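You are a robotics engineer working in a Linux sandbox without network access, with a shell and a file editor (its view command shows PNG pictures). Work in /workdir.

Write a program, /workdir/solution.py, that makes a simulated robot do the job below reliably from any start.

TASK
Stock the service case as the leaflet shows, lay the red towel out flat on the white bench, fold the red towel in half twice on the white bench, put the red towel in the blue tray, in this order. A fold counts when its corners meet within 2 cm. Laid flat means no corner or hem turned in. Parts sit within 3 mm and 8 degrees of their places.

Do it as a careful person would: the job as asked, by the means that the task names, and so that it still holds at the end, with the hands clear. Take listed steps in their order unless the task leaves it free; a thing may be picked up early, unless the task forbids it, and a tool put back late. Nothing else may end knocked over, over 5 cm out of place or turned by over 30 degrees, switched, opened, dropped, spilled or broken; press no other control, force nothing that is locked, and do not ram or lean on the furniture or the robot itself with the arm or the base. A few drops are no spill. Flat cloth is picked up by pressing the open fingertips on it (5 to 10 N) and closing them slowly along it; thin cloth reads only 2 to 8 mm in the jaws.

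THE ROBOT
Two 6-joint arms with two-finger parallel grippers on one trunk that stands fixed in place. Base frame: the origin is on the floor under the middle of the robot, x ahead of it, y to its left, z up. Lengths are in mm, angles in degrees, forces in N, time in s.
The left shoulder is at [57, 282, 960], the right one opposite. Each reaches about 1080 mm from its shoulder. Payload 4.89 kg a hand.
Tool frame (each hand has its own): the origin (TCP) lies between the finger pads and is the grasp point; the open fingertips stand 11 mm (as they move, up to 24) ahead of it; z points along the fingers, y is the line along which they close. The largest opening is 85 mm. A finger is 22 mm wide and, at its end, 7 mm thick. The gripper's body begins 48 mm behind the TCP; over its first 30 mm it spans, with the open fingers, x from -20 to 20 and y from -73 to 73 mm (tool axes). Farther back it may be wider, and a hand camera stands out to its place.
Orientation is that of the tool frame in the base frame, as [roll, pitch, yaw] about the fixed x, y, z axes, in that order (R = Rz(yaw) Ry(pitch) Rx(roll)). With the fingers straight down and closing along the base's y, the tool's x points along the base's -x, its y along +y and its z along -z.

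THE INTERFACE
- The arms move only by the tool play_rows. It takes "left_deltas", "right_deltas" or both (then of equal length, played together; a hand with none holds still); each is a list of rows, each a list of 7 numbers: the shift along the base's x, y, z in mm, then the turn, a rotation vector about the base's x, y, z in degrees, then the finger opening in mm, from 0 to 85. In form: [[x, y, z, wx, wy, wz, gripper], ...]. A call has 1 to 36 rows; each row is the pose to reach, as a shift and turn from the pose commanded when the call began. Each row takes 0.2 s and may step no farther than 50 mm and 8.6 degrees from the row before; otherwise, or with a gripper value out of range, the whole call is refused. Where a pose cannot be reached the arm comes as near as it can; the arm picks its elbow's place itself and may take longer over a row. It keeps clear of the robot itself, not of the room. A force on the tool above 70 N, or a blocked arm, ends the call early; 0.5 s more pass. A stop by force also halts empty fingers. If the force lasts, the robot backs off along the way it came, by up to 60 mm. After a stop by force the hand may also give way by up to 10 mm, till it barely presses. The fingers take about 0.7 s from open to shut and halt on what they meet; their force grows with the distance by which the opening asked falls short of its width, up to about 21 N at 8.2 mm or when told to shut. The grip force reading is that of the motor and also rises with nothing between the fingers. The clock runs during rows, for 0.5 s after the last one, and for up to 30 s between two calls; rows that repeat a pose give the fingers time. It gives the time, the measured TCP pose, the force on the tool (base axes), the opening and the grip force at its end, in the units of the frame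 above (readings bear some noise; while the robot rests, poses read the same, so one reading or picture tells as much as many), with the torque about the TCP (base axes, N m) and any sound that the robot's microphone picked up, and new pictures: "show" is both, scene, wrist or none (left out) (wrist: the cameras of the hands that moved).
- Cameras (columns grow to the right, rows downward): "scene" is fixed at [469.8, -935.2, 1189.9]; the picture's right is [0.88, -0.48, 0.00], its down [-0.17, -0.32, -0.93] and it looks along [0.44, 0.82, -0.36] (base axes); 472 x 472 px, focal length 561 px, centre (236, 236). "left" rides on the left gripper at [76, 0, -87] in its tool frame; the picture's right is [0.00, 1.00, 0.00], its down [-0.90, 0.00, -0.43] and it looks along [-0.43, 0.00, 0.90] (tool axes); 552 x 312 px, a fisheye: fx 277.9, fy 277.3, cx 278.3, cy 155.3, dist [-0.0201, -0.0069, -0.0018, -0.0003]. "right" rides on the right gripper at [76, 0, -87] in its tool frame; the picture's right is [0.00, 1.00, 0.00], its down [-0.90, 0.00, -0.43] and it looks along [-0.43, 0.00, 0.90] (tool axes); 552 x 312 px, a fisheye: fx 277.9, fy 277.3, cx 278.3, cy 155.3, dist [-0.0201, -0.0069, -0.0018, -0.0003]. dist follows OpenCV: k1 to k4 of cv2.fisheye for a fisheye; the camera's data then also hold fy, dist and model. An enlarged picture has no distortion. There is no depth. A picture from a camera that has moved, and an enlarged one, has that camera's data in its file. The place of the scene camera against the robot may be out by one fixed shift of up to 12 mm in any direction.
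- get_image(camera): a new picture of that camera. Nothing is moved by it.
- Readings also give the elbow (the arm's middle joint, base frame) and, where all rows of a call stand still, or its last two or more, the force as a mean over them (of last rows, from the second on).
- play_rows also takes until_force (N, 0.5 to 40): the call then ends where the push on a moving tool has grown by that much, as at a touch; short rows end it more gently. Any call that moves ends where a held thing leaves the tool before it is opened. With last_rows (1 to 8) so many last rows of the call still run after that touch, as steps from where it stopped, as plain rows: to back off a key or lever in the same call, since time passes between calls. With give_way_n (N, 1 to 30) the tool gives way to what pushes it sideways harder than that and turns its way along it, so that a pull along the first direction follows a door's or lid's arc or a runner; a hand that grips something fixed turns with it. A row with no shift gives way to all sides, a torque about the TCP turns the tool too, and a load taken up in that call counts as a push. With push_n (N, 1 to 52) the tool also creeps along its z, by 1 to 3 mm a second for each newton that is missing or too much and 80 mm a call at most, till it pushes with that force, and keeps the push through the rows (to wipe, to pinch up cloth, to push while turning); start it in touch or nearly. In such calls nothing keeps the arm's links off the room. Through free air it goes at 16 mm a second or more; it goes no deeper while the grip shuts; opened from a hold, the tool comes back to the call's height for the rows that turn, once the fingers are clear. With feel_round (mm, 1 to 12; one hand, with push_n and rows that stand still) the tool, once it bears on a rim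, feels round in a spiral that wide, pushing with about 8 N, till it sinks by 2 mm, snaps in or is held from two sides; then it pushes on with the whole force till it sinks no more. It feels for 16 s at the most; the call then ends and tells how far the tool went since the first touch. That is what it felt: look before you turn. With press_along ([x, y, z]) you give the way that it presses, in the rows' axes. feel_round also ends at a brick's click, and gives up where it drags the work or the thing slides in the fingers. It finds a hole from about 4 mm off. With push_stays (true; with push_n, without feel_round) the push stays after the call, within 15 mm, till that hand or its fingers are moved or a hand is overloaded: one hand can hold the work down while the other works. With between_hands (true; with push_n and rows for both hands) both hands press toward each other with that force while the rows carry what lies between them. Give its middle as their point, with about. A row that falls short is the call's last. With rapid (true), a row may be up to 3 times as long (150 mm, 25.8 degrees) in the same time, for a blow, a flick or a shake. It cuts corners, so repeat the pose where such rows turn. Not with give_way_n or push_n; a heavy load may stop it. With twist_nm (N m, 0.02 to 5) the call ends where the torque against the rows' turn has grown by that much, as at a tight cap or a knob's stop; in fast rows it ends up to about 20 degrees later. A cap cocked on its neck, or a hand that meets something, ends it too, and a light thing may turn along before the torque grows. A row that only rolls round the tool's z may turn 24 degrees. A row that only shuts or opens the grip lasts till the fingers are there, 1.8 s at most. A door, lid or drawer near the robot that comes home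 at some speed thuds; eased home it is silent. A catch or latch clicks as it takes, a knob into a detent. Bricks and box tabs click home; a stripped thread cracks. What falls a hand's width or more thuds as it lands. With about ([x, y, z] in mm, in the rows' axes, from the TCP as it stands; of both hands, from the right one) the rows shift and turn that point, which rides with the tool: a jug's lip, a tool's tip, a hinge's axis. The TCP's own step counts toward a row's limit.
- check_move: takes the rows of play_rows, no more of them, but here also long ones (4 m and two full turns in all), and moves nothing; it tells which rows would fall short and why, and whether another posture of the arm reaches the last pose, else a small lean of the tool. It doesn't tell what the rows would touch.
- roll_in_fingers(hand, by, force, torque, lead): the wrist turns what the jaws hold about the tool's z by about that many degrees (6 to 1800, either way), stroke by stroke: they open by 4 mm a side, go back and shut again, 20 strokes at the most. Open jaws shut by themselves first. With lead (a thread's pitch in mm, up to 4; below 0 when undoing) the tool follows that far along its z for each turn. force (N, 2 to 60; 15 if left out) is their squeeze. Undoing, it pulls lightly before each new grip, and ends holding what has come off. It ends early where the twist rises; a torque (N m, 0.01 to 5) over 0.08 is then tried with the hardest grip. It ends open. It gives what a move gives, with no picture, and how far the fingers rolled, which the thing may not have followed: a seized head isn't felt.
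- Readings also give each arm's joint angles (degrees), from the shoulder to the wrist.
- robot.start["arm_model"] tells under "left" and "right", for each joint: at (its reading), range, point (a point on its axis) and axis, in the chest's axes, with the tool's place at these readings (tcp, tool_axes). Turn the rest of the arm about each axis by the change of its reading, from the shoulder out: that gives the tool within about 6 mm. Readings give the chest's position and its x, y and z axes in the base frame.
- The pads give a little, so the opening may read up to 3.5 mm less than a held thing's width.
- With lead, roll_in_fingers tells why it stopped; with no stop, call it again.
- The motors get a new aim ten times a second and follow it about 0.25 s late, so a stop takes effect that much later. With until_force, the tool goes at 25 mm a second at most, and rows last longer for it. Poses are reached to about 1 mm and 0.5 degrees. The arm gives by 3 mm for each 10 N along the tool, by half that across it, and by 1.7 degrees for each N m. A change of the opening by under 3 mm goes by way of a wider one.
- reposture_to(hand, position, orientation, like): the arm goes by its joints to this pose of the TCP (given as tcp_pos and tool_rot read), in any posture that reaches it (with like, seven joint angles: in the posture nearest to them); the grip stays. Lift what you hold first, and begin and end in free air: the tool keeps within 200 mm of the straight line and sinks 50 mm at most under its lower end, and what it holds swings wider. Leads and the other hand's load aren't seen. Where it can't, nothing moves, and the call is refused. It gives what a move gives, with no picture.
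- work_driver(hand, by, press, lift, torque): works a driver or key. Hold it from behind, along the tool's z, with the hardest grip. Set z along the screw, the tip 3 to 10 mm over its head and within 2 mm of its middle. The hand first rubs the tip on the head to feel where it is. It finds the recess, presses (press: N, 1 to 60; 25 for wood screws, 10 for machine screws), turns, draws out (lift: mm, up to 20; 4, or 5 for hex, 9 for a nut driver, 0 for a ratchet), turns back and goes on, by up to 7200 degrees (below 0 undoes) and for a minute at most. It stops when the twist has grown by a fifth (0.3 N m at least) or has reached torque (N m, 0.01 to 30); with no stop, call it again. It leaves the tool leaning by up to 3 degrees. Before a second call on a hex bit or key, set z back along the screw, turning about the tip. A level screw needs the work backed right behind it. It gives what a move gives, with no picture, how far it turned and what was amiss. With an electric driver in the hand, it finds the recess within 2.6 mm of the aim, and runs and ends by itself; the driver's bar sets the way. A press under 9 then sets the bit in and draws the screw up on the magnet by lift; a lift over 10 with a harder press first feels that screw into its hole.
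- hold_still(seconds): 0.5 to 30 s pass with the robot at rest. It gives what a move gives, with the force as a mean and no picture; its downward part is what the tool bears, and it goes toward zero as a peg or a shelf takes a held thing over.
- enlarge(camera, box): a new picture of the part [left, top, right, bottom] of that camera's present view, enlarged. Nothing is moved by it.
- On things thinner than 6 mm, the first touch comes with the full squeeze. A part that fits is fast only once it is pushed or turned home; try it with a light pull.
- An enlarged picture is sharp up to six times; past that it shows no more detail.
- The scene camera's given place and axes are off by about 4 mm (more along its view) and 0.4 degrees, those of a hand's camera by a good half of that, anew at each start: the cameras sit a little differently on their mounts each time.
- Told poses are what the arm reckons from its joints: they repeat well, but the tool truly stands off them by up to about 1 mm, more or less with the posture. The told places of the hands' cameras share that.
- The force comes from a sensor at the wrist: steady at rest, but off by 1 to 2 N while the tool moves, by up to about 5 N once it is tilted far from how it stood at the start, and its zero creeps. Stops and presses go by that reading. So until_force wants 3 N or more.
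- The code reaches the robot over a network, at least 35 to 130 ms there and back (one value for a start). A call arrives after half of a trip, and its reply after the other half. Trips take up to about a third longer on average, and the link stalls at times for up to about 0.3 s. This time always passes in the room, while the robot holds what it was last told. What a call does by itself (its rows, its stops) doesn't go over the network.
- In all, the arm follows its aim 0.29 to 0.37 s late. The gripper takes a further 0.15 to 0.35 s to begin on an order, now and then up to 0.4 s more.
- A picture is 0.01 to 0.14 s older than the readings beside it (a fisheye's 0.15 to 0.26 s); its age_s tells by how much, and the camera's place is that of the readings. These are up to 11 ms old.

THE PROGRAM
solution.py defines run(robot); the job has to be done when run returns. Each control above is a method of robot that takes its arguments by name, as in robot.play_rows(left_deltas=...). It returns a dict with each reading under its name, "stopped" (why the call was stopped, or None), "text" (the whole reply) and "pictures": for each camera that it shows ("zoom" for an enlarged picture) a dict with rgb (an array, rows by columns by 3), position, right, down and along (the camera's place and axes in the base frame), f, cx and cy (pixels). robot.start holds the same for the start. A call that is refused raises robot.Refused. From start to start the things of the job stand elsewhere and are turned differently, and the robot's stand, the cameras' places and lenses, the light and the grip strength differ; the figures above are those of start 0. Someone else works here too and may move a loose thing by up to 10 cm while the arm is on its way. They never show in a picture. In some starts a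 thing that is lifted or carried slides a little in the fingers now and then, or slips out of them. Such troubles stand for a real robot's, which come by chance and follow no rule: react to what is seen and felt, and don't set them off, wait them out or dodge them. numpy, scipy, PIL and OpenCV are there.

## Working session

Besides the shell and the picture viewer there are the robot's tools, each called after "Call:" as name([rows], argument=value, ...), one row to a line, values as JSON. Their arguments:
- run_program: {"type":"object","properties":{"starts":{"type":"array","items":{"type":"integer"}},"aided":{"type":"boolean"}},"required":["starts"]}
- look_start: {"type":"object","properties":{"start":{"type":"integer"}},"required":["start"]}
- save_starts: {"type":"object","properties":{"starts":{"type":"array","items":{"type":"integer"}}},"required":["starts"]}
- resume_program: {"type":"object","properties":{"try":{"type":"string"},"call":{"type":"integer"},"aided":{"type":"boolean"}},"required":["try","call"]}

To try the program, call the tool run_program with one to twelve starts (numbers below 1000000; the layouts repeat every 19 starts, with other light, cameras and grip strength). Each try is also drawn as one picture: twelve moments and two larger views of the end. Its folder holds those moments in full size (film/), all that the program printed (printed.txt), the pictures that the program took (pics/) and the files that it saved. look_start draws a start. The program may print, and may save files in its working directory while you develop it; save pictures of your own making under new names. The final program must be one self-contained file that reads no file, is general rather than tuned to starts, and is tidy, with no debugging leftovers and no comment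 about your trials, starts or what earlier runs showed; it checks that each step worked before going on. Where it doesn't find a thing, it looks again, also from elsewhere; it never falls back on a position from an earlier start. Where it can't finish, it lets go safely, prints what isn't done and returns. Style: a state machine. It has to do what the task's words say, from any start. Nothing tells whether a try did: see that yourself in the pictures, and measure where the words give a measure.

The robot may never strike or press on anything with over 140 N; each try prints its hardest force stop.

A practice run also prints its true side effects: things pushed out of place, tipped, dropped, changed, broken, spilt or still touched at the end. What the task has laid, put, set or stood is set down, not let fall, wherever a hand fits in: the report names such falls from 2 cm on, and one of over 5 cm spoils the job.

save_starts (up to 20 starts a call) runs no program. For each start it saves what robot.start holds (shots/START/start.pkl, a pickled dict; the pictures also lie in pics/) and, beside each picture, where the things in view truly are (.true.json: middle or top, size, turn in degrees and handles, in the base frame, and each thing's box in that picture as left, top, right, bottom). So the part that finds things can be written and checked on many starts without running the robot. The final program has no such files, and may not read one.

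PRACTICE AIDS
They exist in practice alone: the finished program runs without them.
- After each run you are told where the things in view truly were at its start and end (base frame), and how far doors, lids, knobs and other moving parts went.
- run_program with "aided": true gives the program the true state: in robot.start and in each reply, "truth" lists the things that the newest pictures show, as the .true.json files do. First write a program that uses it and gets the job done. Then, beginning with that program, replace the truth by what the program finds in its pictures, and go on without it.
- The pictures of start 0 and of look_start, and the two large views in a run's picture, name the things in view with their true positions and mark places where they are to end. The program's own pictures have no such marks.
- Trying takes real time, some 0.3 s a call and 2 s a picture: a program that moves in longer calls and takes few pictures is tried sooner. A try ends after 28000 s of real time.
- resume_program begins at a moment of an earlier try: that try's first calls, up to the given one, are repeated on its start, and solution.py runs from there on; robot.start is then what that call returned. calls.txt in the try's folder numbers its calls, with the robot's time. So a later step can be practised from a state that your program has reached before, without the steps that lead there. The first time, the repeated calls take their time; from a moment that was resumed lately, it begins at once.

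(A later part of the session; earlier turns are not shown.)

```bash
cd /workdir; cat src/70_outline.py src/80_towel.py src/82_spreading.py
```

```text
# ---------------------------------------------------------------- seeing the towel

TOWEL_SIDES = np.array([297.0, 350.0])
FOLD_LOSS = 2.0     # what the bends take up of a folded towel's sides
TURNED_IN = 12.0    # a corner or a hem that falls short by more than this
CURLED = 9.0        # a smaller fault that is still worth another try at smoothing
FLAP = 18.0         # a corner that falls this short is folded, and the jaws would only crease it


@dataclass
class Tip:
    """A place where the towel's outline juts out."""
    point: np.ndarray
    inward: float    # bearing from there into the cloth
    angle: float     # between its two hems
    blunt: float     # how much is missing to a sharp point
    quality: float   # 1 for a true corner that lies flat, toward 0 for anything else
    runs: dict       # how far its left (1) and right (-1) hem run straight


class Outline:
    """The patch that the towel covers on the bench, from what two cameras show of it."""

    def __init__(self, plan, covers, shade):
        self.plan, self.shade = plan, shade
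        covers = [cv2.morphologyEx(np.uint8(cover), cv2.MORPH_CLOSE, disc(3)) for cover in covers]
        both, either = np.min(covers, 0), np.max(covers, 0)
        points = max(plan.patches(both, 0), key=lambda patch: cv2.contourArea(np.float32(patch)))[::-1]
        points = ndimage.gaussian_filter1d(points, 1.2, axis=0, mode="wrap")
        way = np.r_[0, np.cumsum(length(np.diff(points, axis=0)))]
        self.points = np.stack([np.interp(np.arange(way[-1]), way, column) for column in points.T], 1)
        self.area = cv2.contourArea(np.float32(self.points))
        self.middle = self.points.mean(0)
        self.depth = cv2.distanceTransform(either, cv2.DIST_L2, 3) * plan.cell
        self.parallax = self.read(self.depth, self.points)
        self.yaw = wrapped(cv2.minAreaRect(np.float32(self.points))[2], 90)
        # Counterclockwise: near right, far right, far left, near left.
        self.corner_indices = [int((self.points @ heading(self.yaw + a)).argmax()) for a in (-135, -45, 45, 135)]
        self.corners = self.points[self.corner_indices]
        self.sides = length(np.roll(self.corners, -1, 0) - self.corners)
        self.length, self.width = self.sides.reshape(2, 2).max(0)    # away from the robot, and across

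    def read(self, sheet, points):
        return ndimage.map_coordinates(sheet.T, np.moveaxis(self.plan.to_cells(points), -1, 0), order=1)

    def tip(self, index, span=(8, 38)):
        """Judges the outline round one of its points by the straight lines that run toward it."""
        middles, directions, runs, crooked = [], [], {}, 0.0
        for sense in (1, -1):
            run = self.points.take(index + sense * np.arange(*span), 0, mode="wrap")
            _, spread, axes = np.linalg.svd(run - run.mean(0), full_matrices=False)
            middles.append(run.mean(0))
            directions.append(axes[0] * np.sign(axes[0] @ (run[-1] - run[0])))
            crooked += spread[1] / np.sqrt(len(run))
            onward = self.points.take(index + sense * np.arange(span[1], 100), 0, mode="wrap")
            runs[-sense] = span[1] + np.cumprod(np.abs((onward - middles[-1]) @ axes[1]) < 5).sum()
        angle = (bearing(directions[1]) - bearing(directions[0])) % 360
        along = np.linalg.lstsq(np.stack([directions[0], -directions[1]], 1), middles[1] - middles[0], rcond=None)[0]
        blunt = length(self.points - (middles[0] + along[0] * directions[0])).min()
        lifted = self.parallax.take(index + np.arange(-20, 21), mode="wrap").mean()
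        faults = np.array([(angle - 90) / 18, blunt / 5, crooked / 2, lifted / 7])
        return Tip(self.points[index], bearing(directions[0]) + angle / 2, angle, blunt, 1 / (1 + faults @ faults), runs)

    def tips(self):
        ahead, behind = (np.roll(self.points, -step, 0) - self.points for step in (18, -18))
        angle = np.degrees(np.arctan2(behind[:, 1], behind[:, 0]) - np.arctan2(ahead[:, 1], ahead[:, 0])) % 360
        sharpest = (angle == ndimage.minimum_filter1d(angle, 51, mode="wrap")) & (angle < 145)
        return [self.tip(index) for index in np.flatnonzero(sharpest)]

    def fine_lines(self, line, angle, offsets):
        """How much darker than the cloth on either side a line is, when moved by each offset along the angle."""
        before, on, after = (self.read(self.shade, line[:, None] + np.outer(offsets + aside, heading(angle)))
                             for aside in (-3, 0, 3))
        return np.median(before + after - 2 * on, 0) / on.mean()

    def overlap(self, tip):
        """How clearly a hem of this corner is seen to run on, as a fine line, over another layer."""
        clearest = 0.0
        for hem, slant in itertools.product((1, -1), np.arange(-7, 7.1, 0.7)):
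            angle = tip.inward + hem * tip.angle / 2 + slant
            line = tip.point + np.outer(np.arange(20, 210, 2), heading(angle))
            line = line[self.read(self.depth, line) > 14][:24]
            if len(line) == 24:
                clearest = max(clearest, np.abs(self.fine_lines(line, angle + 90, np.arange(-5, 6))).max())
        return clearest

    def upper_corners(self):
        """The flat corners that belong to the upper layer of the doubled towel."""
        corners = [tip for tip in self.tips() if tip.quality > 0.18 and abs(wrapped(tip.inward - 180)) < 50]
        overlaps = [self.overlap(tip) * min(tip.quality / 0.35, 1) for tip in corners]
        log("overlaps", np.array(overlaps) * 100)
        if max(overlaps, default=0) > 0.035:
            return [corners[np.argmax(overlaps)]]
        return [tip for tip in corners if tip.quality > 0.35 and min(tip.runs.values()) > 90]

    def hem(self, side):
        """The outline from one corner to the next."""
        first, last = self.corner_indices[side], self.corner_indices[(side + 1) % 4]
        return self.points.take(np.arange(first, first + (last - first) % len(self.points) + 1), 0, mode="wrap")

    def dent(self, side):
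        """How far a hem falls short of the straight line between its corners."""
        hem = self.hem(side)
        return ((hem - hem[0]) @ heading(bearing(hem[-1] - hem[0]) + 90)).max()

    def bluntness(self):
        """How much of each corner is missing, judged by its two hems and, more leniently, by the rectangle round all."""
        bounds = np.array([(self.points @ heading(self.yaw + a)).max() for a in range(-180, 180, 45)])
        shortfalls = (bounds[::2] + np.roll(bounds[::2], -1)) / np.sqrt(2) - bounds[1::2]
        return np.maximum([self.tip(index, (38, 120)).blunt for index in self.corner_indices], shortfalls - 8)

    def skew(self):
        """By how much the two diagonals differ."""
        return np.ptp(length(self.corners[:2] - self.corners[2:]))

    def is_curled(self):
        """Whether the very tip of a corner seems not to lie flat."""
        return max(self.bluntness().max(), self.skew()) > CURLED

    def is_staggered(self):
        """Whether the hem of the top layer is seen well short of a near corner."""
        for corner, hem, slant in itertools.product((0, 3), (1, -1), range(-4, 5)):
            angle = bearing(self.corners[(corner + hem) % 4] - self.corners[corner]) + slant
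            line = self.corners[corner] + np.outer(np.arange(20, 80, 2), heading(angle))
            offsets = np.arange(10, 45)
            darkness = self.fine_lines(line, angle + 90 * hem, offsets)
            if darkness.max() > 0.06 and offsets[darkness.argmax()] + 50 * np.radians(slant) * hem > 14:
                return True
        return False

    def is_mostly_open(self):
        return self.area > 0.85 * TOWEL_SIDES.prod()

    def offers_near_hem(self):
        """Whether one whole hem lies toward the robot."""
        log("near hem", self.area / 1000, self.sides[3], self.bluntness(), self.dent(3))
        return (np.abs(TOWEL_SIDES - 10 - self.sides[3]).min() < 20
                and self.bluntness()[[0, 3]].max() < FLAP and self.dent(3) < TURNED_IN)

    def flaw(self, folds):
        """What keeps the towel from being a neat rectangle, folded in half so many times; None if nothing does."""
        folded = folds > 0
        sides = TOWEL_SIDES / ((1, 1), (1, 2), (2, 2))[folds] - FOLD_LOSS * folded
        opposite = self.sides.reshape(2, 2)
        excess = opposite - np.sort(sides)[np.argsort(opposite.mean(0))]
        log("outline", self.area / 1000, self.sides, self.bluntness(), np.array([self.dent(side) for side in range(4)]), self.skew(), excess.mean(0), self.corners.ravel())
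        rucked = folded and max(-excess.mean(0).min(), np.ptp(opposite, axis=0).max()) > TURNED_IN
        if rucked or excess.min() < -2 * TURNED_IN or excess.mean(0).max() > 9 or self.skew() > 30:
            return "it has not the size and shape that it should have"
        if self.bluntness().max() > (16 if folded else TURNED_IN):
            return "a corner is turned in"
        if max(self.dent(side) for side in range(4)) > TURNED_IN:
            return "a hem is turned in"
        if folded and self.is_staggered():
            return "its corners do not meet"
        return None


# ---------------------------------------------------------------- handling the towel

class TowelHands:
    """Moves that spreading and folding have in common."""

    def __init__(self, rig, scene):
        self.rig, self.scene = rig, scene
        self.holds = scene.towel_holds

    @property
    def edge(self):
        return self.scene.edge

    @property
    def level(self):
        return self.scene.bench[2, 3]

    def look(self):
        """Looks at the towel with the free hands raised. Returns its outline."""
        rig, hands = self.rig, [hand for hand in HANDS if hand not in self.holds]
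        for _ in range(4):
            middle = np.array([self.edge + 185, self.scene.towel[1], self.level + 2])
            rig.travel({hand: tool_pose((self.edge + 5, SIDE[hand] * max(SIDE[hand] * middle[1] + 190, -30),
                                         self.level + 450), 0, 12) for hand in hands}, self.level + 150, 8.0)
            plan = Plan(middle, np.array([250, 300]), middle[2], 1.0)
            covers = []
            for hand in hands:
                view = rig.look_at(hand, middle + grid(1, 1) * (215, 265, 0), 0)
                red, shown = plan.lay(view, view.mask("red"))
                covers.append(np.where(shown, red, np.nan))
            covers = np.nan_to_num(np.where(np.isnan(covers), covers[::-1], covers)) > 0.5
            if not plan.patches(np.uint8(covers.all(0)), 6000):
                if self.holds or not self.scene.find_towel(self.scene.sweep()):
                    break
                continue
            outline = Outline(plan, covers, plan.lay(view, view.rgb[..., 0])[0])
            self.scene.towel = outline.middle
            if self.holds or np.abs(outline.points[:, 1] - middle[1]).max() < 270:
                return outline
        raise Trouble("the towel is not where it was")

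    def pressing_pose(self, hand, point, yaw, gap, height=2.0, tilt=np.eye(4)):
        """The tool pose with both fingertips just over the bench round a point; None if out of reach."""
        pose = self.rig.arm[hand].reaching(shift(*point, self.level) @ tilt @ tool_pose((0, 0, 0), yaw), gap, True)
        if pose is None:
            return None
        tips = [(x, y, fingertip(gap)) for x in (-PAD_HALF_WIDTH, PAD_HALF_WIDTH) for y in (-gap / 2 - 7, gap / 2 + 7)]
        return shift(z=self.level + height - placed(pose, tips)[:, 2].min()) @ pose

    def come_down(self, poses, gap):
        for hand in set(HANDS) - set(poses) - set(self.holds):
            self.rig.park(hand)
        self.rig.travel({hand: shift(z=32) @ pose for hand, pose in poses.items()}, self.level + 130, gap)
        self.rig.move(poses, speed=25, until_force=8)

    def slide(self, spots, pivot, goal, angle, yaw, gap=WIDE_OPEN):
        """Presses on the cloth at spots and slides it so that the pivot comes to the goal, turned by the angle.

        The hands end at this yaw, and go half the way back as they rise, so that no arm stays under the other.
        """
        steps = int((length(goal - pivot) + 2.5 * abs(angle)) / 7) + 5
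        tracks = {hand: [] for hand in spots}
        for share, (hand, spot) in itertools.product(np.linspace(0, 1, steps), spots.items()):
            point = pivot + share * (goal - pivot) + turn(z=share * angle)[:2, :2] @ (spot - pivot)
            facing = yaw + (share - 1) * angle
            # The nearer hand leans back, out of the other arm's way.
            lean = np.clip(pivot[0] + share * (goal - pivot)[0] - point[0], 0, max(abs(angle) - 2 * abs(yaw), 0)) / 4
            tilt = turn(*(-lean * heading(facing + 90)))
            tracks[hand].append((self.pressing_pose(hand, point, facing, gap, 5.0, tilt), gap))
            if tracks[hand][-1][0] is None:
                raise Trouble("the towel is out of reach")
        self.come_down({hand: track[0][0] for hand, track in tracks.items()}, gap)
        for first in range(0, steps, 28):
            self.rig.play({hand: [(shift(z=self.rig.pose(hand)[2, 3] - track[first][0][2, 3]) @ pose, gap)
                                  for pose, _ in track[:1] * 6 * (first == 0) + (track + track[-1:])[first:first + 29]]
                           for hand, track in tracks.items()}, push_n=4)
        self.rig.go({hand: shift(z=40) @ self.rig.pose(hand) for hand in spots}, speed=100)
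        self.rig.go({hand: self.rig.raised(hand, track[steps // 2][0], self.level + 80) for hand, track in tracks.items()})

    def check_held(self):
        if any(self.rig.gap(hand) < 0.5 for hand in self.holds):
            raise Trouble("the towel is not in the fingers")

    def tool_poses(self, way):
        """Each hand's tool poses for stations of the held hem: x, y, height over the bench, pitch, yaw."""
        goals = {hand: [self.rig.arm[hand].reaching(shift(x, y, self.level + z) @ turn(z=yaw) @ turn(y=pitch) @ hold)
                        for x, y, z, pitch, yaw in way] for hand, hold in self.holds.items()}
        if any(pose is None for poses in goals.values() for pose in poses):
            raise Trouble("the towel cannot be taken that far")
        return goals

    def carry(self, way, speed=90.0, rest=0):
        self.rig.go(self.tool_poses(way), speed, rest=rest)
        self.check_held()

    def let_go(self, hands):
        rig = self.rig
        rig.set_grip(hands, 30.0, steps=2)
        for hand in hands:
            del self.holds[hand]
        rig.go({hand: rig.raised(hand, rig.pose(hand), rig.pose(hand)[2, 3] + 50) for hand in hands}, speed=80)

    def free_hands(self):
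        """Parts arms that have come in each other's way, and opens hands that have lost the cloth."""
        rig = self.rig
        if "meet the other arm" in rig.reading["text"]:
            for hand in set(HANDS) - set(self.holds):
                aside = shift(y=SIDE[hand] * 60) @ rig.pose(hand)
                if self.scene.room(aside, rig.gap(hand)) > 10:
                    rig.move({hand: aside}, speed=100)
        empty = [hand for hand in self.holds if rig.grip[hand] > 0 or rig.gap(hand) < 0.5]
        if empty:
            self.let_go(empty)

    def set_down(self):
        """Lowers whatever the hands hold of the towel onto the free part of the bench and lets go."""
        self.free_hands()
        if not self.holds:
            return
        tips = {hand: self.rig.pose(hand) @ shift(z=fingertip(0)) for hand in self.holds}
        middle = np.mean([pose[:3, 3] for pose in tips.values()], 0)
        for hand, pose in tips.items():
            self.holds[hand] = tool_pose((*(pose[:2, 3] - middle[:2]), 0), bearing(-pose[:3, 0]))
        self.scene.towel = np.array([self.edge + 170, self.scene.lane + 30])
        self.carry([(*middle[:2], 300, 0, 0), (*self.scene.towel, 400, 0, 0), (*self.scene.towel, 40, 0, 0)])
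        self.let_go(list(self.holds))


# ---------------------------------------------------------------- spreading the towel

PINCH_GAP = 40.0
PINCH_ALONG, PINCH_ASIDE = 25.0, 10.5    # from a corner to the middle of its pinch: along one hem, and in from it
STRETCH_HEIGHT = 350.0
DIAGONAL_HOLD, HEM_HOLD = 100.0, 155.0    # bearing from the left hand's corner into the cloth; mirrored for the right


class Spreader(TowelHands):
    """Moves that lay the towel out flat. They take it by pinching up its corners, one hand after the other."""

    def __init__(self, rig, scene):
        super().__init__(rig, scene)
        self.span = None    # between the fingertips when the towel is just taut
        self.drop = None    # how far the towel hangs down from the hand that took it last
        self.twists = {}    # each hand's yaw, counted from the bearing of its corner into the cloth
        self.tip_ranks = itertools.cycle((0, 1, 0, 2))
        self.trailing_holds = itertools.cycle((100, 105, 150, 65))

    def plan_pinch(self, hand, tip, hem):
        """How to pinch a corner along its left (1) or right (-1) hem, the way that cloth folds best.

        Returns the hand, its pose, its twist and the direction from the outer finger to the inner one; else None.
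        """
        along = tip.inward + hem * np.clip(tip.angle, 40, 100) / 2
        middle = tip.point + PINCH_ALONG * heading(along) + PINCH_ASIDE * heading(along - 90 * hem)
        for sense in (SIDE[hand], -SIDE[hand]):
            pose = self.pressing_pose(hand, middle, along + 90 * sense, PINCH_GAP, tilt=turn(*-heading(along + 90)))
            if pose is not None and middle[0] > self.edge + 10 and self.scene.room(pose, PINCH_GAP) > 3 and all(
                    self.rig.arms_apart({hand: pose, other: self.rig.pose(other)}) for other in self.holds):
                return hand, pose, 45 * hem + 90 * sense, heading(along)
        return None

    def plan_pinches(self, hands, tips):
        """The best pinch for each tip that can be reached: where it can, along the hem that lies free farther."""
        pinches = []
        for tip in tips:
            ways = sorted(itertools.product(hands, (1, -1)), key=lambda way: (
                -SIDE[way[0]] * (tip.point[1] + 100), -tip.runs[way[1]] - 8 * way[1] * SIDE[way[0]]))
            pinches += itertools.islice(filter(None, (self.plan_pinch(hand, tip, hem) for hand, hem in ways)), 1)
        return pinches

    def pinch(self, hand, pose, twist, along):
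        """Presses on the cloth and closes the outer finger toward the inner one."""
        rig = self.rig
        self.come_down({hand: pose}, PINCH_GAP)
        gaps = [PINCH_GAP] * 3 + [*np.linspace(PINCH_GAP, 0, 10), 0, 0]
        self.holds[hand], self.twists[hand] = tool_pose((0, 0, 0)), twist
        rig.play({hand: [(shift(*(along * (PINCH_GAP - gap) / 2)) @ rig.pose(hand), gap) for gap in gaps]}, push_n=6)
        rig.go({hand: shift(z=8) @ rig.pose(hand)}, speed=40)
        log("twist", hand, twist); snap("pinched")
        if rig.gap(hand) < 1.7:
            self.let_go([hand])
            raise Trouble("the pinch caught too little cloth")

    def take_any_tip(self, outline):
        """Pinches a tip of the lying towel, not always the same one."""
        pinches = self.plan_pinches(HANDS, sorted(outline.tips(), key=lambda tip: -tip.quality))
        if not pinches:
            raise Trouble("the towel shows no tip to take")
        self.drop = length(TOWEL_SIDES) - 85
        self.pinch(*pinches[next(self.tip_ranks) % len(pinches)])

    def take_corner(self, outline, tips, direction):
        """Pinches, with the free hand, the tip that best juts out in this direction. Tells whether there was one."""
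        outward = heading(direction)
        tips = [tip for tip in tips if tip.point @ outward > (outline.points @ outward).max() - 60]
        log("free", [(np.int_(t.point), int(t.inward), round(float(t.quality), 2), [int(r) for r in t.runs.values()]) for t in outline.tips() if t.point @ outward > (outline.points @ outward).max() - 60], len(tips))
        tips.sort(key=lambda tip: -tip.point @ outward - 80 * tip.quality)
        pinches = self.plan_pinches([other_hand(*self.holds)], tips)
        if pinches:
            self.pinch(*pinches[0])
            self.drop = length(TOWEL_SIDES) - 42
        else:
            held = self.rig.pose(*self.holds)[:3, 3]
            self.drop = np.clip(length(outline.points - held[:2]).max() + 0.7 * (held[2] - self.level), 260, 420)
        return bool(pinches)

    def let_older_go(self):
        self.let_go(list(self.holds)[:1])

    def set_holds(self, inward, span=0.0):
        """Sets how the held corners are turned and how far apart they are."""
        for hand in self.holds:
            yaw = np.clip(wrapped(self.twists[hand] - SIDE[hand] * inward), -120, 120)
            self.holds[hand] = tool_pose((0, SIDE[hand] * span / 2, 0), yaw)

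    def draw_out(self):
        """Lets the towel hang from one hand and trails its lowest corner onto the bench. Returns where that points."""
        (hand,) = self.holds
        rig, side, lane = self.rig, SIDE[hand], self.scene.lane
        first = min(lane + 90 - side * 190, 290)
        way = [(self.edge + 120 + np.clip((y - lane) / 5, -55, 15), y, z, 0, 0) for y, z in (
            (first, 455), (first, self.drop + 15), (first + side * 290, self.drop - 95),
            (first + side * (self.drop + 45), 150))]
        self.set_holds(next(self.trailing_holds))
        rig.park(other_hand(hand))
        rig.go({hand: rig.raised(hand, rig.pose(hand), self.level + 340)}, speed=150)
        self.carry(way[:1], speed=130, rest=2)
        snap("hang")
        self.carry(way[1:], speed=100)
        self.scene.towel = np.array([self.edge + 120, first + side * 280])
        return -90 * side

    def stretch(self, inward):
        """Lifts the towel and moves the hands apart until it begins to pull."""
        def pull_at(span):
            self.set_holds(inward, span)
            self.carry([(self.edge + 110, self.scene.lane, STRETCH_HEIGHT, 0, 0)], speed=120, rest=2)
            return (rig.force("right") - rig.force("left"))[1] / 2

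        rig = self.rig
        left, right = (placed(rig.pose(hand), fingertip(0) * UP) for hand in HANDS)
        span = max(length(left - right) - 40, 160)
        rig.go({hand: rig.raised(hand, rig.pose(hand), self.level + 170) for hand in HANDS}, speed=120)
        slack_pull = pull_at(span)
        while span < length(TOWEL_SIDES) - 75:
            span += 10
            pull = pull_at(span) - slack_pull
            log("pull", span, pull)
            if pull > 1.0:
                break
        snap("stretched")
        self.span = span - 5

    def holds_diagonal(self):
        return self.span > length(TOWEL_SIDES) - 102

    def holds_hem(self):
        return TOWEL_SIDES.min() - 125 < self.span < TOWEL_SIDES.max() - 35

    def lay_doubled(self):
        """Lays the towel down as it hangs from its diagonal, its free corners pointing away."""
        self.set_holds(DIAGONAL_HOLD, self.span)
        way = (340, 260), (340, 205), (130, 105), (45, 15), (40, 4)
        self.carry([(self.edge + x, self.scene.lane, z, 0, 0) for x, z in way], speed=90)
        self.scene.towel = np.array([self.edge + 170, self.scene.lane])

    def lay_open(self):
        """Draws the hanging towel up over the bench's edge, which smooths it, and lays the held hem down."""
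        depth = TOWEL_SIDES[int(self.span + 90 < TOWEL_SIDES.mean())]
        end, lane = self.edge + TOWEL_SIDES.max() - 10, self.scene.lane
        for inward in (HEM_HOLD, HEM_HOLD + 20):
            self.set_holds(inward, self.span)
            if all(self.scene.room(poses[0], PINCH_GAP) > 12 for poses in self.tool_poses([(end, lane, 0, 0, 0)]).values()):
                break
        self.carry([(self.edge - 40, lane, STRETCH_HEIGHT, 0, 0)], speed=100, rest=2)
        self.carry([(self.edge - 30, lane, depth - 130, 0, 0)], speed=100, rest=2)
        self.carry([(self.edge + 150, lane, 0.34 * depth, 0, 0), (end - 20, lane, 22, 0, 0),
                    (end, lane, 12, 0, 0)], speed=80)
        self.let_go(HANDS)
```

```bash
cd /workdir; cat src/84_folding.py src/86_tray.py src/90_job.py
```

```text
# ---------------------------------------------------------------- folding the towel

OVERHANG = 18.0     # how far a hem is slid past the bench's edge to be taken
EDGE_GAP = 2.0      # between the bench's edge and the fingertips that take it
SCOOP_PITCH = 30.0
FOUR_LAYERS = 3.7   # the least opening of jaws that hold the twice folded towel whole


class Folder(TowelHands):
    """Moves that fold the towel and put it away. They take it by a hem that hangs over the bench's edge."""

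    def bring_to_edge(self, outline, side, spots, overhang=OVERHANG, yaw=0.0):
        """Slides the towel until one side hangs over the bench's edge. Returns the new outline."""
        left, right = outline.corners[side], outline.corners[(side + 1) % 4]
        angle = wrapped(90 - bearing(left - right))
        depth = np.percentile((outline.middle - outline.hem(side)) @ heading(-angle), 50)
        self.slide(spots, outline.middle, np.array([self.edge - overhang + depth, outline.middle[1]]), angle, yaw)
        return self.look()

    def overhanging_hem(self, outline):
        """The ends of the hem that hangs over the edge, for each hand."""
        near = outline.points[np.abs(outline.points[:, 0] - self.edge) < 8]
        if outline.points[:, 0].min() > self.edge - OVERHANG / 2:
            raise Trouble("the hem does not hang over the edge")
        ends = {}
        for hand, side in SIDE.items():
            y = side * (side * near[:, 1]).max()
            ends[hand] = np.array([outline.points[np.abs(outline.points[:, 1] - y) < 35, 0].min(), y])
        return ends

    def scoop(self, places, splay):
        """Takes the overhanging hem at these y, one finger coming up from below."""
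        middle = np.mean(list(places.values()))
        for hand, y in places.items():
            self.holds[hand] = shift(y=y - middle) @ turn(z=-SIDE[hand] * splay) @ turn(y=90) @ turn(z=SIDE[hand] * 90)

        def lower_finger_at(hand, back, height, gap):
            tips = shift(self.edge - EDGE_GAP - back, middle, self.level + height) @ turn(y=SCOOP_PITCH) @ self.holds[hand]
            return tips @ shift(0, np.sign(tips[2, 1]) * gap / 2, -fingertip(gap))

        rig, gap = self.rig, 60
        rig.go({hand: [lower_finger_at(hand, 35, z, gap) for z in (60, -38)] for hand in places}, grip=gap)
        rig.go({hand: [lower_finger_at(hand, 0, z, gap) for z in (-38, -1)] for hand in places}, speed=50)
        rig.play({hand: [(lower_finger_at(hand, 0, -1, g), g) for g in [*np.linspace(50, 0, 6), 0, 0, 0, 0, 0]]
                  for hand in places})
        if any(rig.gap(hand) < 0.5 for hand in places):
            self.slip_out()
            raise Trouble("the hem did not come between the fingers")
        return middle

    def slip_out(self, gap=22.0):
        """Lifts the upper finger and draws the lower one out, at first along the hem, which then cannot follow."""
        rig = self.rig
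        tips = {hand: rig.pose(hand) @ shift(z=fingertip(0)) for hand in self.holds}
        rig.play({hand: [(pose @ shift(0, np.sign(pose[2, 1]) * g / 2, -fingertip(g)), g)
                         for g in (gap / 2, gap, gap, gap, gap)] for hand, pose in tips.items()})
        rig.go({hand: [shift(y=SIDE[hand] * 20) @ rig.pose(hand) @ shift(z=-back) for back in (14, 45)]
                for hand in tips}, speed=60)
        self.holds.clear()

    def bottom_corner(self, hand, expected):
        """Where a corner of the part that already lies on the bench is."""
        middle = np.append(expected, self.level + 2)
        plan = Plan(middle, 60.0, middle[2], 1.0)
        patches = plan.patches(plan.cover([self.rig.look_at(hand, middle, 70)], "red"), 25)
        if not patches:
            raise Trouble("the lower corner of the fold is not to be seen")
        points = np.vstack(patches)
        log("corner", hand, points[(points @ (-1, SIDE[hand])).argmax()])
        return points[(points @ (-1, SIDE[hand])).argmax()]

    def fold(self, outline, depth):
        """Lifts the towel by its overhanging hem, lays half of it down and brings the hem back over that half.

        The lower half is drawn up over the bench's edge, so that its corners cannot turn under.
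        """
        edge, ends = self.edge, self.overhanging_hem(outline)
        width = ends["left"][1] - ends["right"][1]
        y = self.scoop({hand: end[1] - SIDE[hand] * 17 for hand, end in ends.items()}, 15)
        log("layers", [self.rig.gap(hand) for hand in HANDS])
        self.carry([(edge + 12, y, 50, 35, 0), (edge + 100, y, 0.55 * depth, 70, 0),
                    (edge + 160, y, depth + 12, 85, 0), (edge - 40, y, depth + 5, 85, 0)], rest=4)
        self.carry([(edge - 35, y, depth - 65, 85, 0), (edge + 50, y, depth - 65, 85, 0),
                    (edge + 115 + depth / 2, y, depth / 2 - 30, 85, 0)], speed=70)
        self.carry([(edge + 60 + 0.3 * depth, y, 0.4 * depth - 5, 70, 0), (edge + 94, y, 72, 60, 0)], speed=70, rest=1)
        snap("back")
        in_jaws = {hand: np.clip(edge - EDGE_GAP - end[0], OVERHANG - EDGE_GAP - 3, 30) for hand, end in ends.items()}
        corners = {hand: self.bottom_corner(hand, (edge + 40, y + side * width / 2)) for hand, side in SIDE.items()}
        for short, height in ((12, 32), (3, 19), (-1, 13)):
            left, right = (corners[hand] + (in_jaws[hand] + short, 0) for hand in HANDS)
            log("fold", left, right)
            self.carry([(*(left + right) / 2, height, 48, bearing(left - right) - 90)], speed=60, rest=1)
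            if short > 0:
                # The lower half may shift as the fold closes.
                for hand, corner in corners.items():
                    corner[0] = min(corner[0] + 5, self.bottom_corner(hand, corner)[0])
            snap("station")
        self.slip_out()

    def near_hem_to_edge(self, outline):
        right, _, _, left = outline.corners
        across = unit(left - right)
        ahead = 48 * heading(bearing(across) - 90)
        return self.bring_to_edge(outline, 3, {"left": left + ahead - 58 * across, "right": right + ahead + 58 * across})

    def quarter_turn(self, outline, side):
        """Turns the open towel, pressing on a diagonal, until its left (1) or right (-1) hem lies near the edge."""
        spots = {hand: outline.middle + SIDE[hand] * 115 * heading(outline.yaw + 90 - 45 * side) for hand in HANDS}
        self.bring_to_edge(outline, 1 + side, spots, -10, 45 * side)

    def lay_afresh(self, outline):
        """Lifts the towel by its near hem, so that the far corners fall open, and lays it down toward the robot."""
        depth = TOWEL_SIDES[int(outline.sides[3] < TOWEL_SIDES.mean())]
        ends = self.overhanging_hem(self.near_hem_to_edge(outline))
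        y = self.scoop({hand: end[1] - SIDE[hand] * 17 for hand, end in ends.items()}, 15)
        far, lane = self.edge + 12 + depth, self.scene.lane
        self.carry([(self.edge + 12, y, 50, 35, 0), (self.edge + 100, y, 0.55 * depth, 70, 0),
                    (self.edge + 160, y, depth + 12, 70, 0), (far + 25, lane, depth - 5, 40, 0)], rest=5)
        snap("hang")
        self.carry([(far - 40, lane, depth - 45, 45, 0), (far - depth / 2 - 10, lane, depth / 2 - 20, 55, 0),
                    (self.edge + 50, lane, 25, 48, 0), (self.edge + 28, lane, 9, 48, 0)], speed=70, rest=1)
        snap("laid")
        self.slip_out()
        self.scene.towel = np.array([far - depth / 2, lane])

    def fold_first(self, outline):
        self.fold(self.near_hem_to_edge(outline), outline.length)

    def fold_second(self, outline):
        """Turns the strip end-on to the edge, the nearer arm taking the far end, and folds it."""
        side, spots = 3, {nearer_hand(outline.middle): outline.middle}
        if outline.width > outline.length:
            side, end = 1 - SIDE[nearer_hand(outline.middle)], (outline.width / 2 - 42) * heading(outline.yaw + 90)
            spots = {hand: outline.middle + SIDE[hand] * end for hand in HANDS}
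        self.fold(self.bring_to_edge(outline, side, spots), outline.sides.max())

    def open_side_to_edge(self, outline):
        return self.bring_to_edge(outline, 3, {nearer_hand(outline.middle): outline.middle}, OVERHANG + 2)

    def put_in_tray(self, outline):
        """Lays the folded towel in the nearby tray, or back in its place if a layer hangs loose. Tells which."""
        tray, depth = self.scene.tray, outline.length
        y = self.scoop({hand: end[1] - SIDE[hand] * 20 for hand, end in self.overhanging_hem(outline).items()}, 15)
        log("layers", [self.rig.gap(hand) for hand in HANDS])
        self.carry([(self.edge + 12, y, 50, 35, 0), (self.edge + 70, y, depth + 45, 75, 0)], rest=3)
        whole = all(self.rig.gap(hand) > FOUR_LAYERS for hand in HANDS)
        middle, yaw = (tray[:2, 3], wrapped(bearing(tray[:3, 1]), 180)) if whole else (outline.middle, 0)

        def station(ahead, height, pitch):
            return (*(middle + ahead * heading(yaw)), height, pitch, yaw)

        self.carry([station(70, depth + 45, 75)], rest=3); snap("over")
        # The far end lands at the far wall, so that the last bit of the way draws the layers straight.
        self.carry([station(70, depth - 8, 75), station(88, depth - 12, 75), station(80, depth - 26, 75),
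                    station(30, 0.58 * depth, 60), station(-25, 0.3 * depth, 48), station(-52, 20, 42)], speed=50); snap("down")
        self.slip_out(18)
        return whole


# ---------------------------------------------------------------- the tray

class TrayMover:
    """Slides the tray out of the towel's way, within reach of both hands, and back to its place."""

    def __init__(self, rig, scene):
        self.rig, self.scene = rig, scene
        self.home = None    # where the tray stood before it was first moved

    def sight(self):
        """Sees where the tray is now. Returns the picture."""
        rig, scene, middle = self.rig, self.scene, self.scene.tray[:3, 3]
        hand = nearer_hand(middle)
        rig.park(other_hand(hand))
        goal = rig.raised(hand, tool_pose(middle - (120, 0, 0), 0, 12), BENCH_HEIGHT + 290)
        rig.travel({hand: goal}, BENCH_HEIGHT + 170, WIDE_OPEN)
        view = rig.look_at(hand, middle, 230)
        if not scene.find_tray([view]):
            scene.find_tray(scene.sweep())
            raise Trouble("the tray is not where it was")
        return view

    def choose_grasp(self, way):
        """A hand, and its pose on one of the short walls, that can follow the tray along this way."""
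        wall = TRAY.pieces[0].half[0] - 2
        for lean, along, hand, end, facing in itertools.product(range(0, 41, 4), (0, 50), HANDS, (1, -1), (1, -1)):
            tips = (end * wall, -facing * along, 9 + PAD_HALF_WIDTH * np.sin(np.radians(lean)))
            grasp = tool_pose(tips, 90 * facing, lean) @ shift(z=-fingertip(4))
            if all(self.rig.arm[hand].slack(pose @ grasp) > 3 for pose in way):
                log("tray grasp", lean, along, hand, end, facing)
                return hand, grasp
        raise Trouble("the tray is out of reach")

    def slide_to(self, goal):
        """Slides the tray from where it was just seen, passing nearer the robot than what stands beside it."""
        rig, tray = self.rig, self.scene.tray
        goal = goal @ turn(z=180 * (goal[:3, 0] @ tray[:3, 0] < 0))
        nearer, farther = sorted((tray, goal), key=lambda pose: pose[0, 3])
        way = [tray, shift(x=max(nearer[0, 3] - farther[0, 3], -140)) @ farther, goal]
        hand, grasp = self.choose_grasp(way)
        rig.park(other_hand(hand))
        rig.travel({hand: shift(z=32) @ tray @ grasp}, CLEAR_HEIGHT, 20.0)
        if rig.move({hand: tray @ grasp}, speed=25, until_force=8):
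            raise Trouble("the fingers met the tray's rim")
        rig.set_grip([hand], 0)
        if not 0.8 < rig.gap(hand) < 9:
            raise Trouble("the tray's wall is not in the fingers")
        self.home = tray if self.home is None else self.home
        self.scene.tray = goal
        rig.move({hand: [shift(z=0.7) @ pose @ grasp for pose in way[1:]]}, speed=80, rest=1)
        rig.set_grip([hand], 14)
        rig.go({hand: shift(z=50) @ rig.pose(hand)}, speed=100)
        self.sight()
        if length((self.scene.tray - goal)[:2, 3]) > 15:
            raise Trouble("the tray did not follow the hand")

    def holds_towel(self):
        """Looks whether the folded towel lies within the tray's walls."""
        view, tray = self.sight(), self.scene.tray
        plan = Plan(tray[:3, 3], 190.0, tray[2, 3] + 10)
        patches = plan.patches(plan.cover([view], "red"), 0.19 * TOWEL_SIDES.prod())
        if not patches:
            return False
        inside = placed(inverse(tray), np.pad(patches[0], ((0, 0), (0, 1))))[:, :2]
        log("in tray", inside.min(0), inside.max(0), cv2.contourArea(np.float32(inside)))
        return (np.abs(inside) < np.add(TRAY.pieces[0].half, 4)).all()


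# ---------------------------------------------------------------- the state machine

STEPS = ("stocking the service case", "laying the towel out flat", "the first fold", "the second fold",
         "putting the towel in the tray", "sliding the tray back to its place")
STOCKED, FLAT, FOLDED_ONCE, FOLDED_TWICE, IN_TRAY, TIDY = range(1, len(STEPS) + 1)


class Job:
    """Each state is a method that does one step, checks it and returns the next state."""

    def __init__(self, robot):
        self.troubles = (Trouble, robot.Refused)
        self.rig = Rig(robot)
        self.scene = Scene(self.rig)
        self.stocker, self.spreader, self.folder, self.tray = (
            skill(self.rig, self.scene) for skill in (Stocker, Spreader, Folder, TrayMover))
        self.progress = 0      # how many of the steps are done
        self.part = None       # the part that is being stocked
        self.outline = None    # of the towel, as last seen
        self.smoothings = 0    # how often it was turned or laid afresh since it was last lifted by a tip
        # For each state: how often it may be entered, and the state that follows when it meets trouble.
        self.rules = {
            self.survey: (16, self.survey),
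            self.take_part: (40, self.put_part_back),
            self.inspect_part: (20, self.survey),
            self.stand_part_up: (14, self.put_part_back),
            self.seat_part: (20, self.put_part_back),
            self.put_part_back: (12, self.survey),
            self.check_seat: (20, self.survey),
            self.make_room: (10, self.make_room),
            self.spread_towel: (60, self.regain_towel),
            self.take_first_tip: (20, self.regain_towel),
            self.take_far_corner: (40, self.regain_towel),
            self.take_next_corner: (20, self.regain_towel),
            self.open_towel: (12, self.regain_towel),
            self.regain_towel: (16, self.set_towel_down),
            self.smooth_towel: (24, self.set_towel_down),
            self.turn_towel: (32, self.take_first_tip),
            self.check_towel: (40, self.make_room),
            self.fold_once: (6, self.set_towel_down),
            self.fold_again: (6, self.set_towel_down),
            self.ready_towel: (6, self.set_towel_down),
            self.fetch_tray: (8, self.fetch_tray),
            self.fill_tray: (4, self.set_towel_down),
            self.set_towel_down: (12, self.set_towel_down),
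            self.give_up: (2, self.give_up),
            self.return_tray: (4, self.return_tray),
            self.withdraw: (2, self.withdraw),
        }

    def run(self, state):
        visits = Counter()
        endings = {self.give_up: self.return_tray, self.return_tray: self.withdraw, self.withdraw: None}
        while state:
            visits[state] += 1
            limit, after_trouble = self.rules[state]
            note_state(self, state)
            try:
                state = state() if visits[state] <= limit else endings.get(state, self.give_up)
            except self.troubles as trouble:
                print(f"{state.__name__}: {trouble}"); log("TROUBLE", trouble); snap("trouble")
                state = after_trouble
        print("The job is done." if self.progress == TIDY else "Not done: " + "; ".join(STEPS[self.progress:]))

    def survey(self):
        scene = self.scene
        views = scene.sweep()
        if scene.bench is None:
            scene.measure_bench(views)
        missing = scene.identify(views)
        if missing:
            raise Trouble("not found: " + ", ".join(missing))
        self.stocker.visit_case()
        return self.take_part

    def take_part(self):
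        self.part = next((part for part in self.scene.parts if not part.seated), None)
        if self.part is None:
            self.progress = STOCKED
            return self.make_room
        if self.part.doubtful:
            return self.inspect_part
        self.stocker.choose_grasp(self.part)
        return self.seat_part if self.stocker.pick(self.part) else self.survey

    def inspect_part(self):
        if not self.stocker.inspect(self.part):
            return self.survey
        self.part.doubtful = not is_upright(self.part.pose)
        return self.stand_part_up if self.part.doubtful else self.take_part

    def stand_part_up(self):
        self.stocker.choose_turning_grasp(self.part)
        if not self.stocker.pick(self.part):
            return self.survey
        self.stocker.set_down(self.part)
        return self.inspect_part

    def seat_part(self):
        stocker, part = self.stocker, self.part
        stocker.carry(part)
        if not stocker.insert(part):
            raise Trouble(f"the {part.name} does not go into its seat")
        stocker.release(part)
        stocker.sight_seat(part)
        return self.take_part if part.seated else self.check_seat

    def put_part_back(self):
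        self.stocker.set_down(self.part)
        return self.check_seat

    def check_seat(self):
        self.stocker.visit_case()
        self.stocker.sight_seat(self.part)
        return self.survey if self.part.doubtful else self.take_part

    def make_room(self):
        scene = self.scene
        scene.lane = max(placed(scene.case, CASE.points)[:, 1].max() + 205, 30)
        self.tray.sight()
        rim = placed(scene.tray, TRAY.points)
        if ((rim[:, 0] < scene.edge + 395) & (np.abs(rim[:, 1] - scene.lane) < 215)).any():
            y = max(scene.tray[1, 3], min(scene.case[1, 3] + 495, scene.bench[1, 3] + BENCH_HALF[1] - 130))
            self.tray.slide_to(shift(scene.edge + 500, y, scene.bench[2, 3]) @ turn(z=90))
        return self.spread_towel

    def spread_towel(self):
        self.outline = self.spreader.look()
        snap("look")
        if self.smoothings > 10 or not self.outline.is_mostly_open():
            return self.take_first_tip
        return self.smooth_towel if self.outline.offers_near_hem() else self.turn_towel

    def take_first_tip(self):
        self.spreader.take_any_tip(self.spreader.look())
        self.smoothings = 0
        return self.take_far_corner

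    def take_far_corner(self):
        spreader = self.spreader
        if len(spreader.holds) == 2:
            spreader.let_older_go()
        for least_quality in (0.4, 0, 0):
            direction, outline = spreader.draw_out(), spreader.look()
            if spreader.take_corner(outline, [tip for tip in outline.tips() if tip.quality > least_quality], direction):
                spreader.stretch(DIAGONAL_HOLD)
                return self.take_next_corner if spreader.holds_diagonal() else self.take_far_corner
        return self.set_towel_down

    def take_next_corner(self):
        spreader = self.spreader
        spreader.lay_doubled()
        spreader.let_older_go()
        outline = spreader.look()
        if not spreader.take_corner(outline, outline.upper_corners(), 0):
            return self.take_far_corner
        spreader.stretch(HEM_HOLD)
        return self.open_towel if spreader.holds_hem() else self.take_far_corner

    def open_towel(self):
        self.spreader.lay_open()
        return self.spread_towel

    def regain_towel(self):
        self.spreader.free_hands()
        return self.take_far_corner if self.spreader.holds else self.spread_towel

    def smooth_towel(self):
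        self.smoothings += 1
        self.folder.lay_afresh(self.outline)
        self.progress = FLAT
        return self.check_towel

    def turn_towel(self):
        """A quarter turn, after which the worst corner will hang free; a curl that hung in vain comes between the jaws."""
        self.smoothings += 1
        bluntness = self.outline.bluntness()
        hems = (1, 1, -1, -1) if bluntness.max() > FLAP else (1, -1, 1, -1)
        self.folder.quarter_turn(self.outline, hems[bluntness.argmax()])
        return self.spread_towel

    def check_towel(self):
        progress, self.progress = self.progress, STOCKED
        self.outline = self.folder.look()
        snap("flat" if progress == FLAT else "folded")
        flaw = self.outline.flaw(progress - FLAT)
        if progress == FLAT and self.outline.is_mostly_open():
            # The first fold has to halve the long sides, for the second to leave an open side that two hands can take.
            crosswise = self.outline.width > self.outline.length
            if flaw or crosswise or (self.smoothings < 3 and self.outline.is_curled()):
                return self.turn_towel
        if flaw:
            raise Trouble(f"{STEPS[progress - 1]} went wrong: {flaw}")
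        self.progress = progress
        return {FLAT: self.fold_once, FOLDED_ONCE: self.fold_again, FOLDED_TWICE: self.ready_towel}[progress]

    def fold_once(self):
        self.folder.fold_first(self.outline)
        self.progress = FOLDED_ONCE
        return self.check_towel

    def fold_again(self):
        self.folder.fold_second(self.outline)
        self.progress = FOLDED_TWICE
        return self.check_towel

    def ready_towel(self):
        self.outline = self.folder.open_side_to_edge(self.outline)
        snap("ready")
        return self.fetch_tray

    def fetch_tray(self):
        scene = self.scene
        self.tray.sight()
        self.tray.slide_to(shift(self.outline.points[:, 0].max() + 120, scene.lane, scene.bench[2, 3]) @ turn(z=90))
        return self.fill_tray

    def fill_tray(self):
        if not self.folder.put_in_tray(self.folder.look()):
            print("fill_tray: a layer of the folded towel was not in the fingers")
            self.progress = STOCKED
            return self.make_room
        snap("in tray")
        if not self.tray.holds_towel():
            raise Trouble("the towel does not lie within the tray")
        self.progress = IN_TRAY
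        return self.return_tray

    def set_towel_down(self):
        self.folder.set_down()
        return self.check_towel if self.progress >= FLAT else self.spread_towel

    def give_up(self):
        if self.part:
            self.stocker.set_down(self.part)
        self.folder.set_down()
        return self.return_tray

    def return_tray(self):
        if self.tray.home is not None:
            self.tray.sight()
            self.tray.slide_to(self.tray.home)
        if self.progress == IN_TRAY:
            self.progress = TIDY
        snap("end")
        return self.withdraw

    def withdraw(self):
        self.rig.set_grip(HANDS, 40.0)
        for hand in HANDS:
            self.rig.park(hand)


def run(robot):
    job = Job(robot)
    job.run(job.survey)
```

```bash
cd /workdir; python3 dev/looks2.py 090_start191 130 11; cp v/m.png v/m191.png; python3 dev/looks2.py 090_start181 160 8; cp v/m.png v/m181.png; cmp solution.py dev/final_v5.py && echo same
```

```text
77
48
same
```

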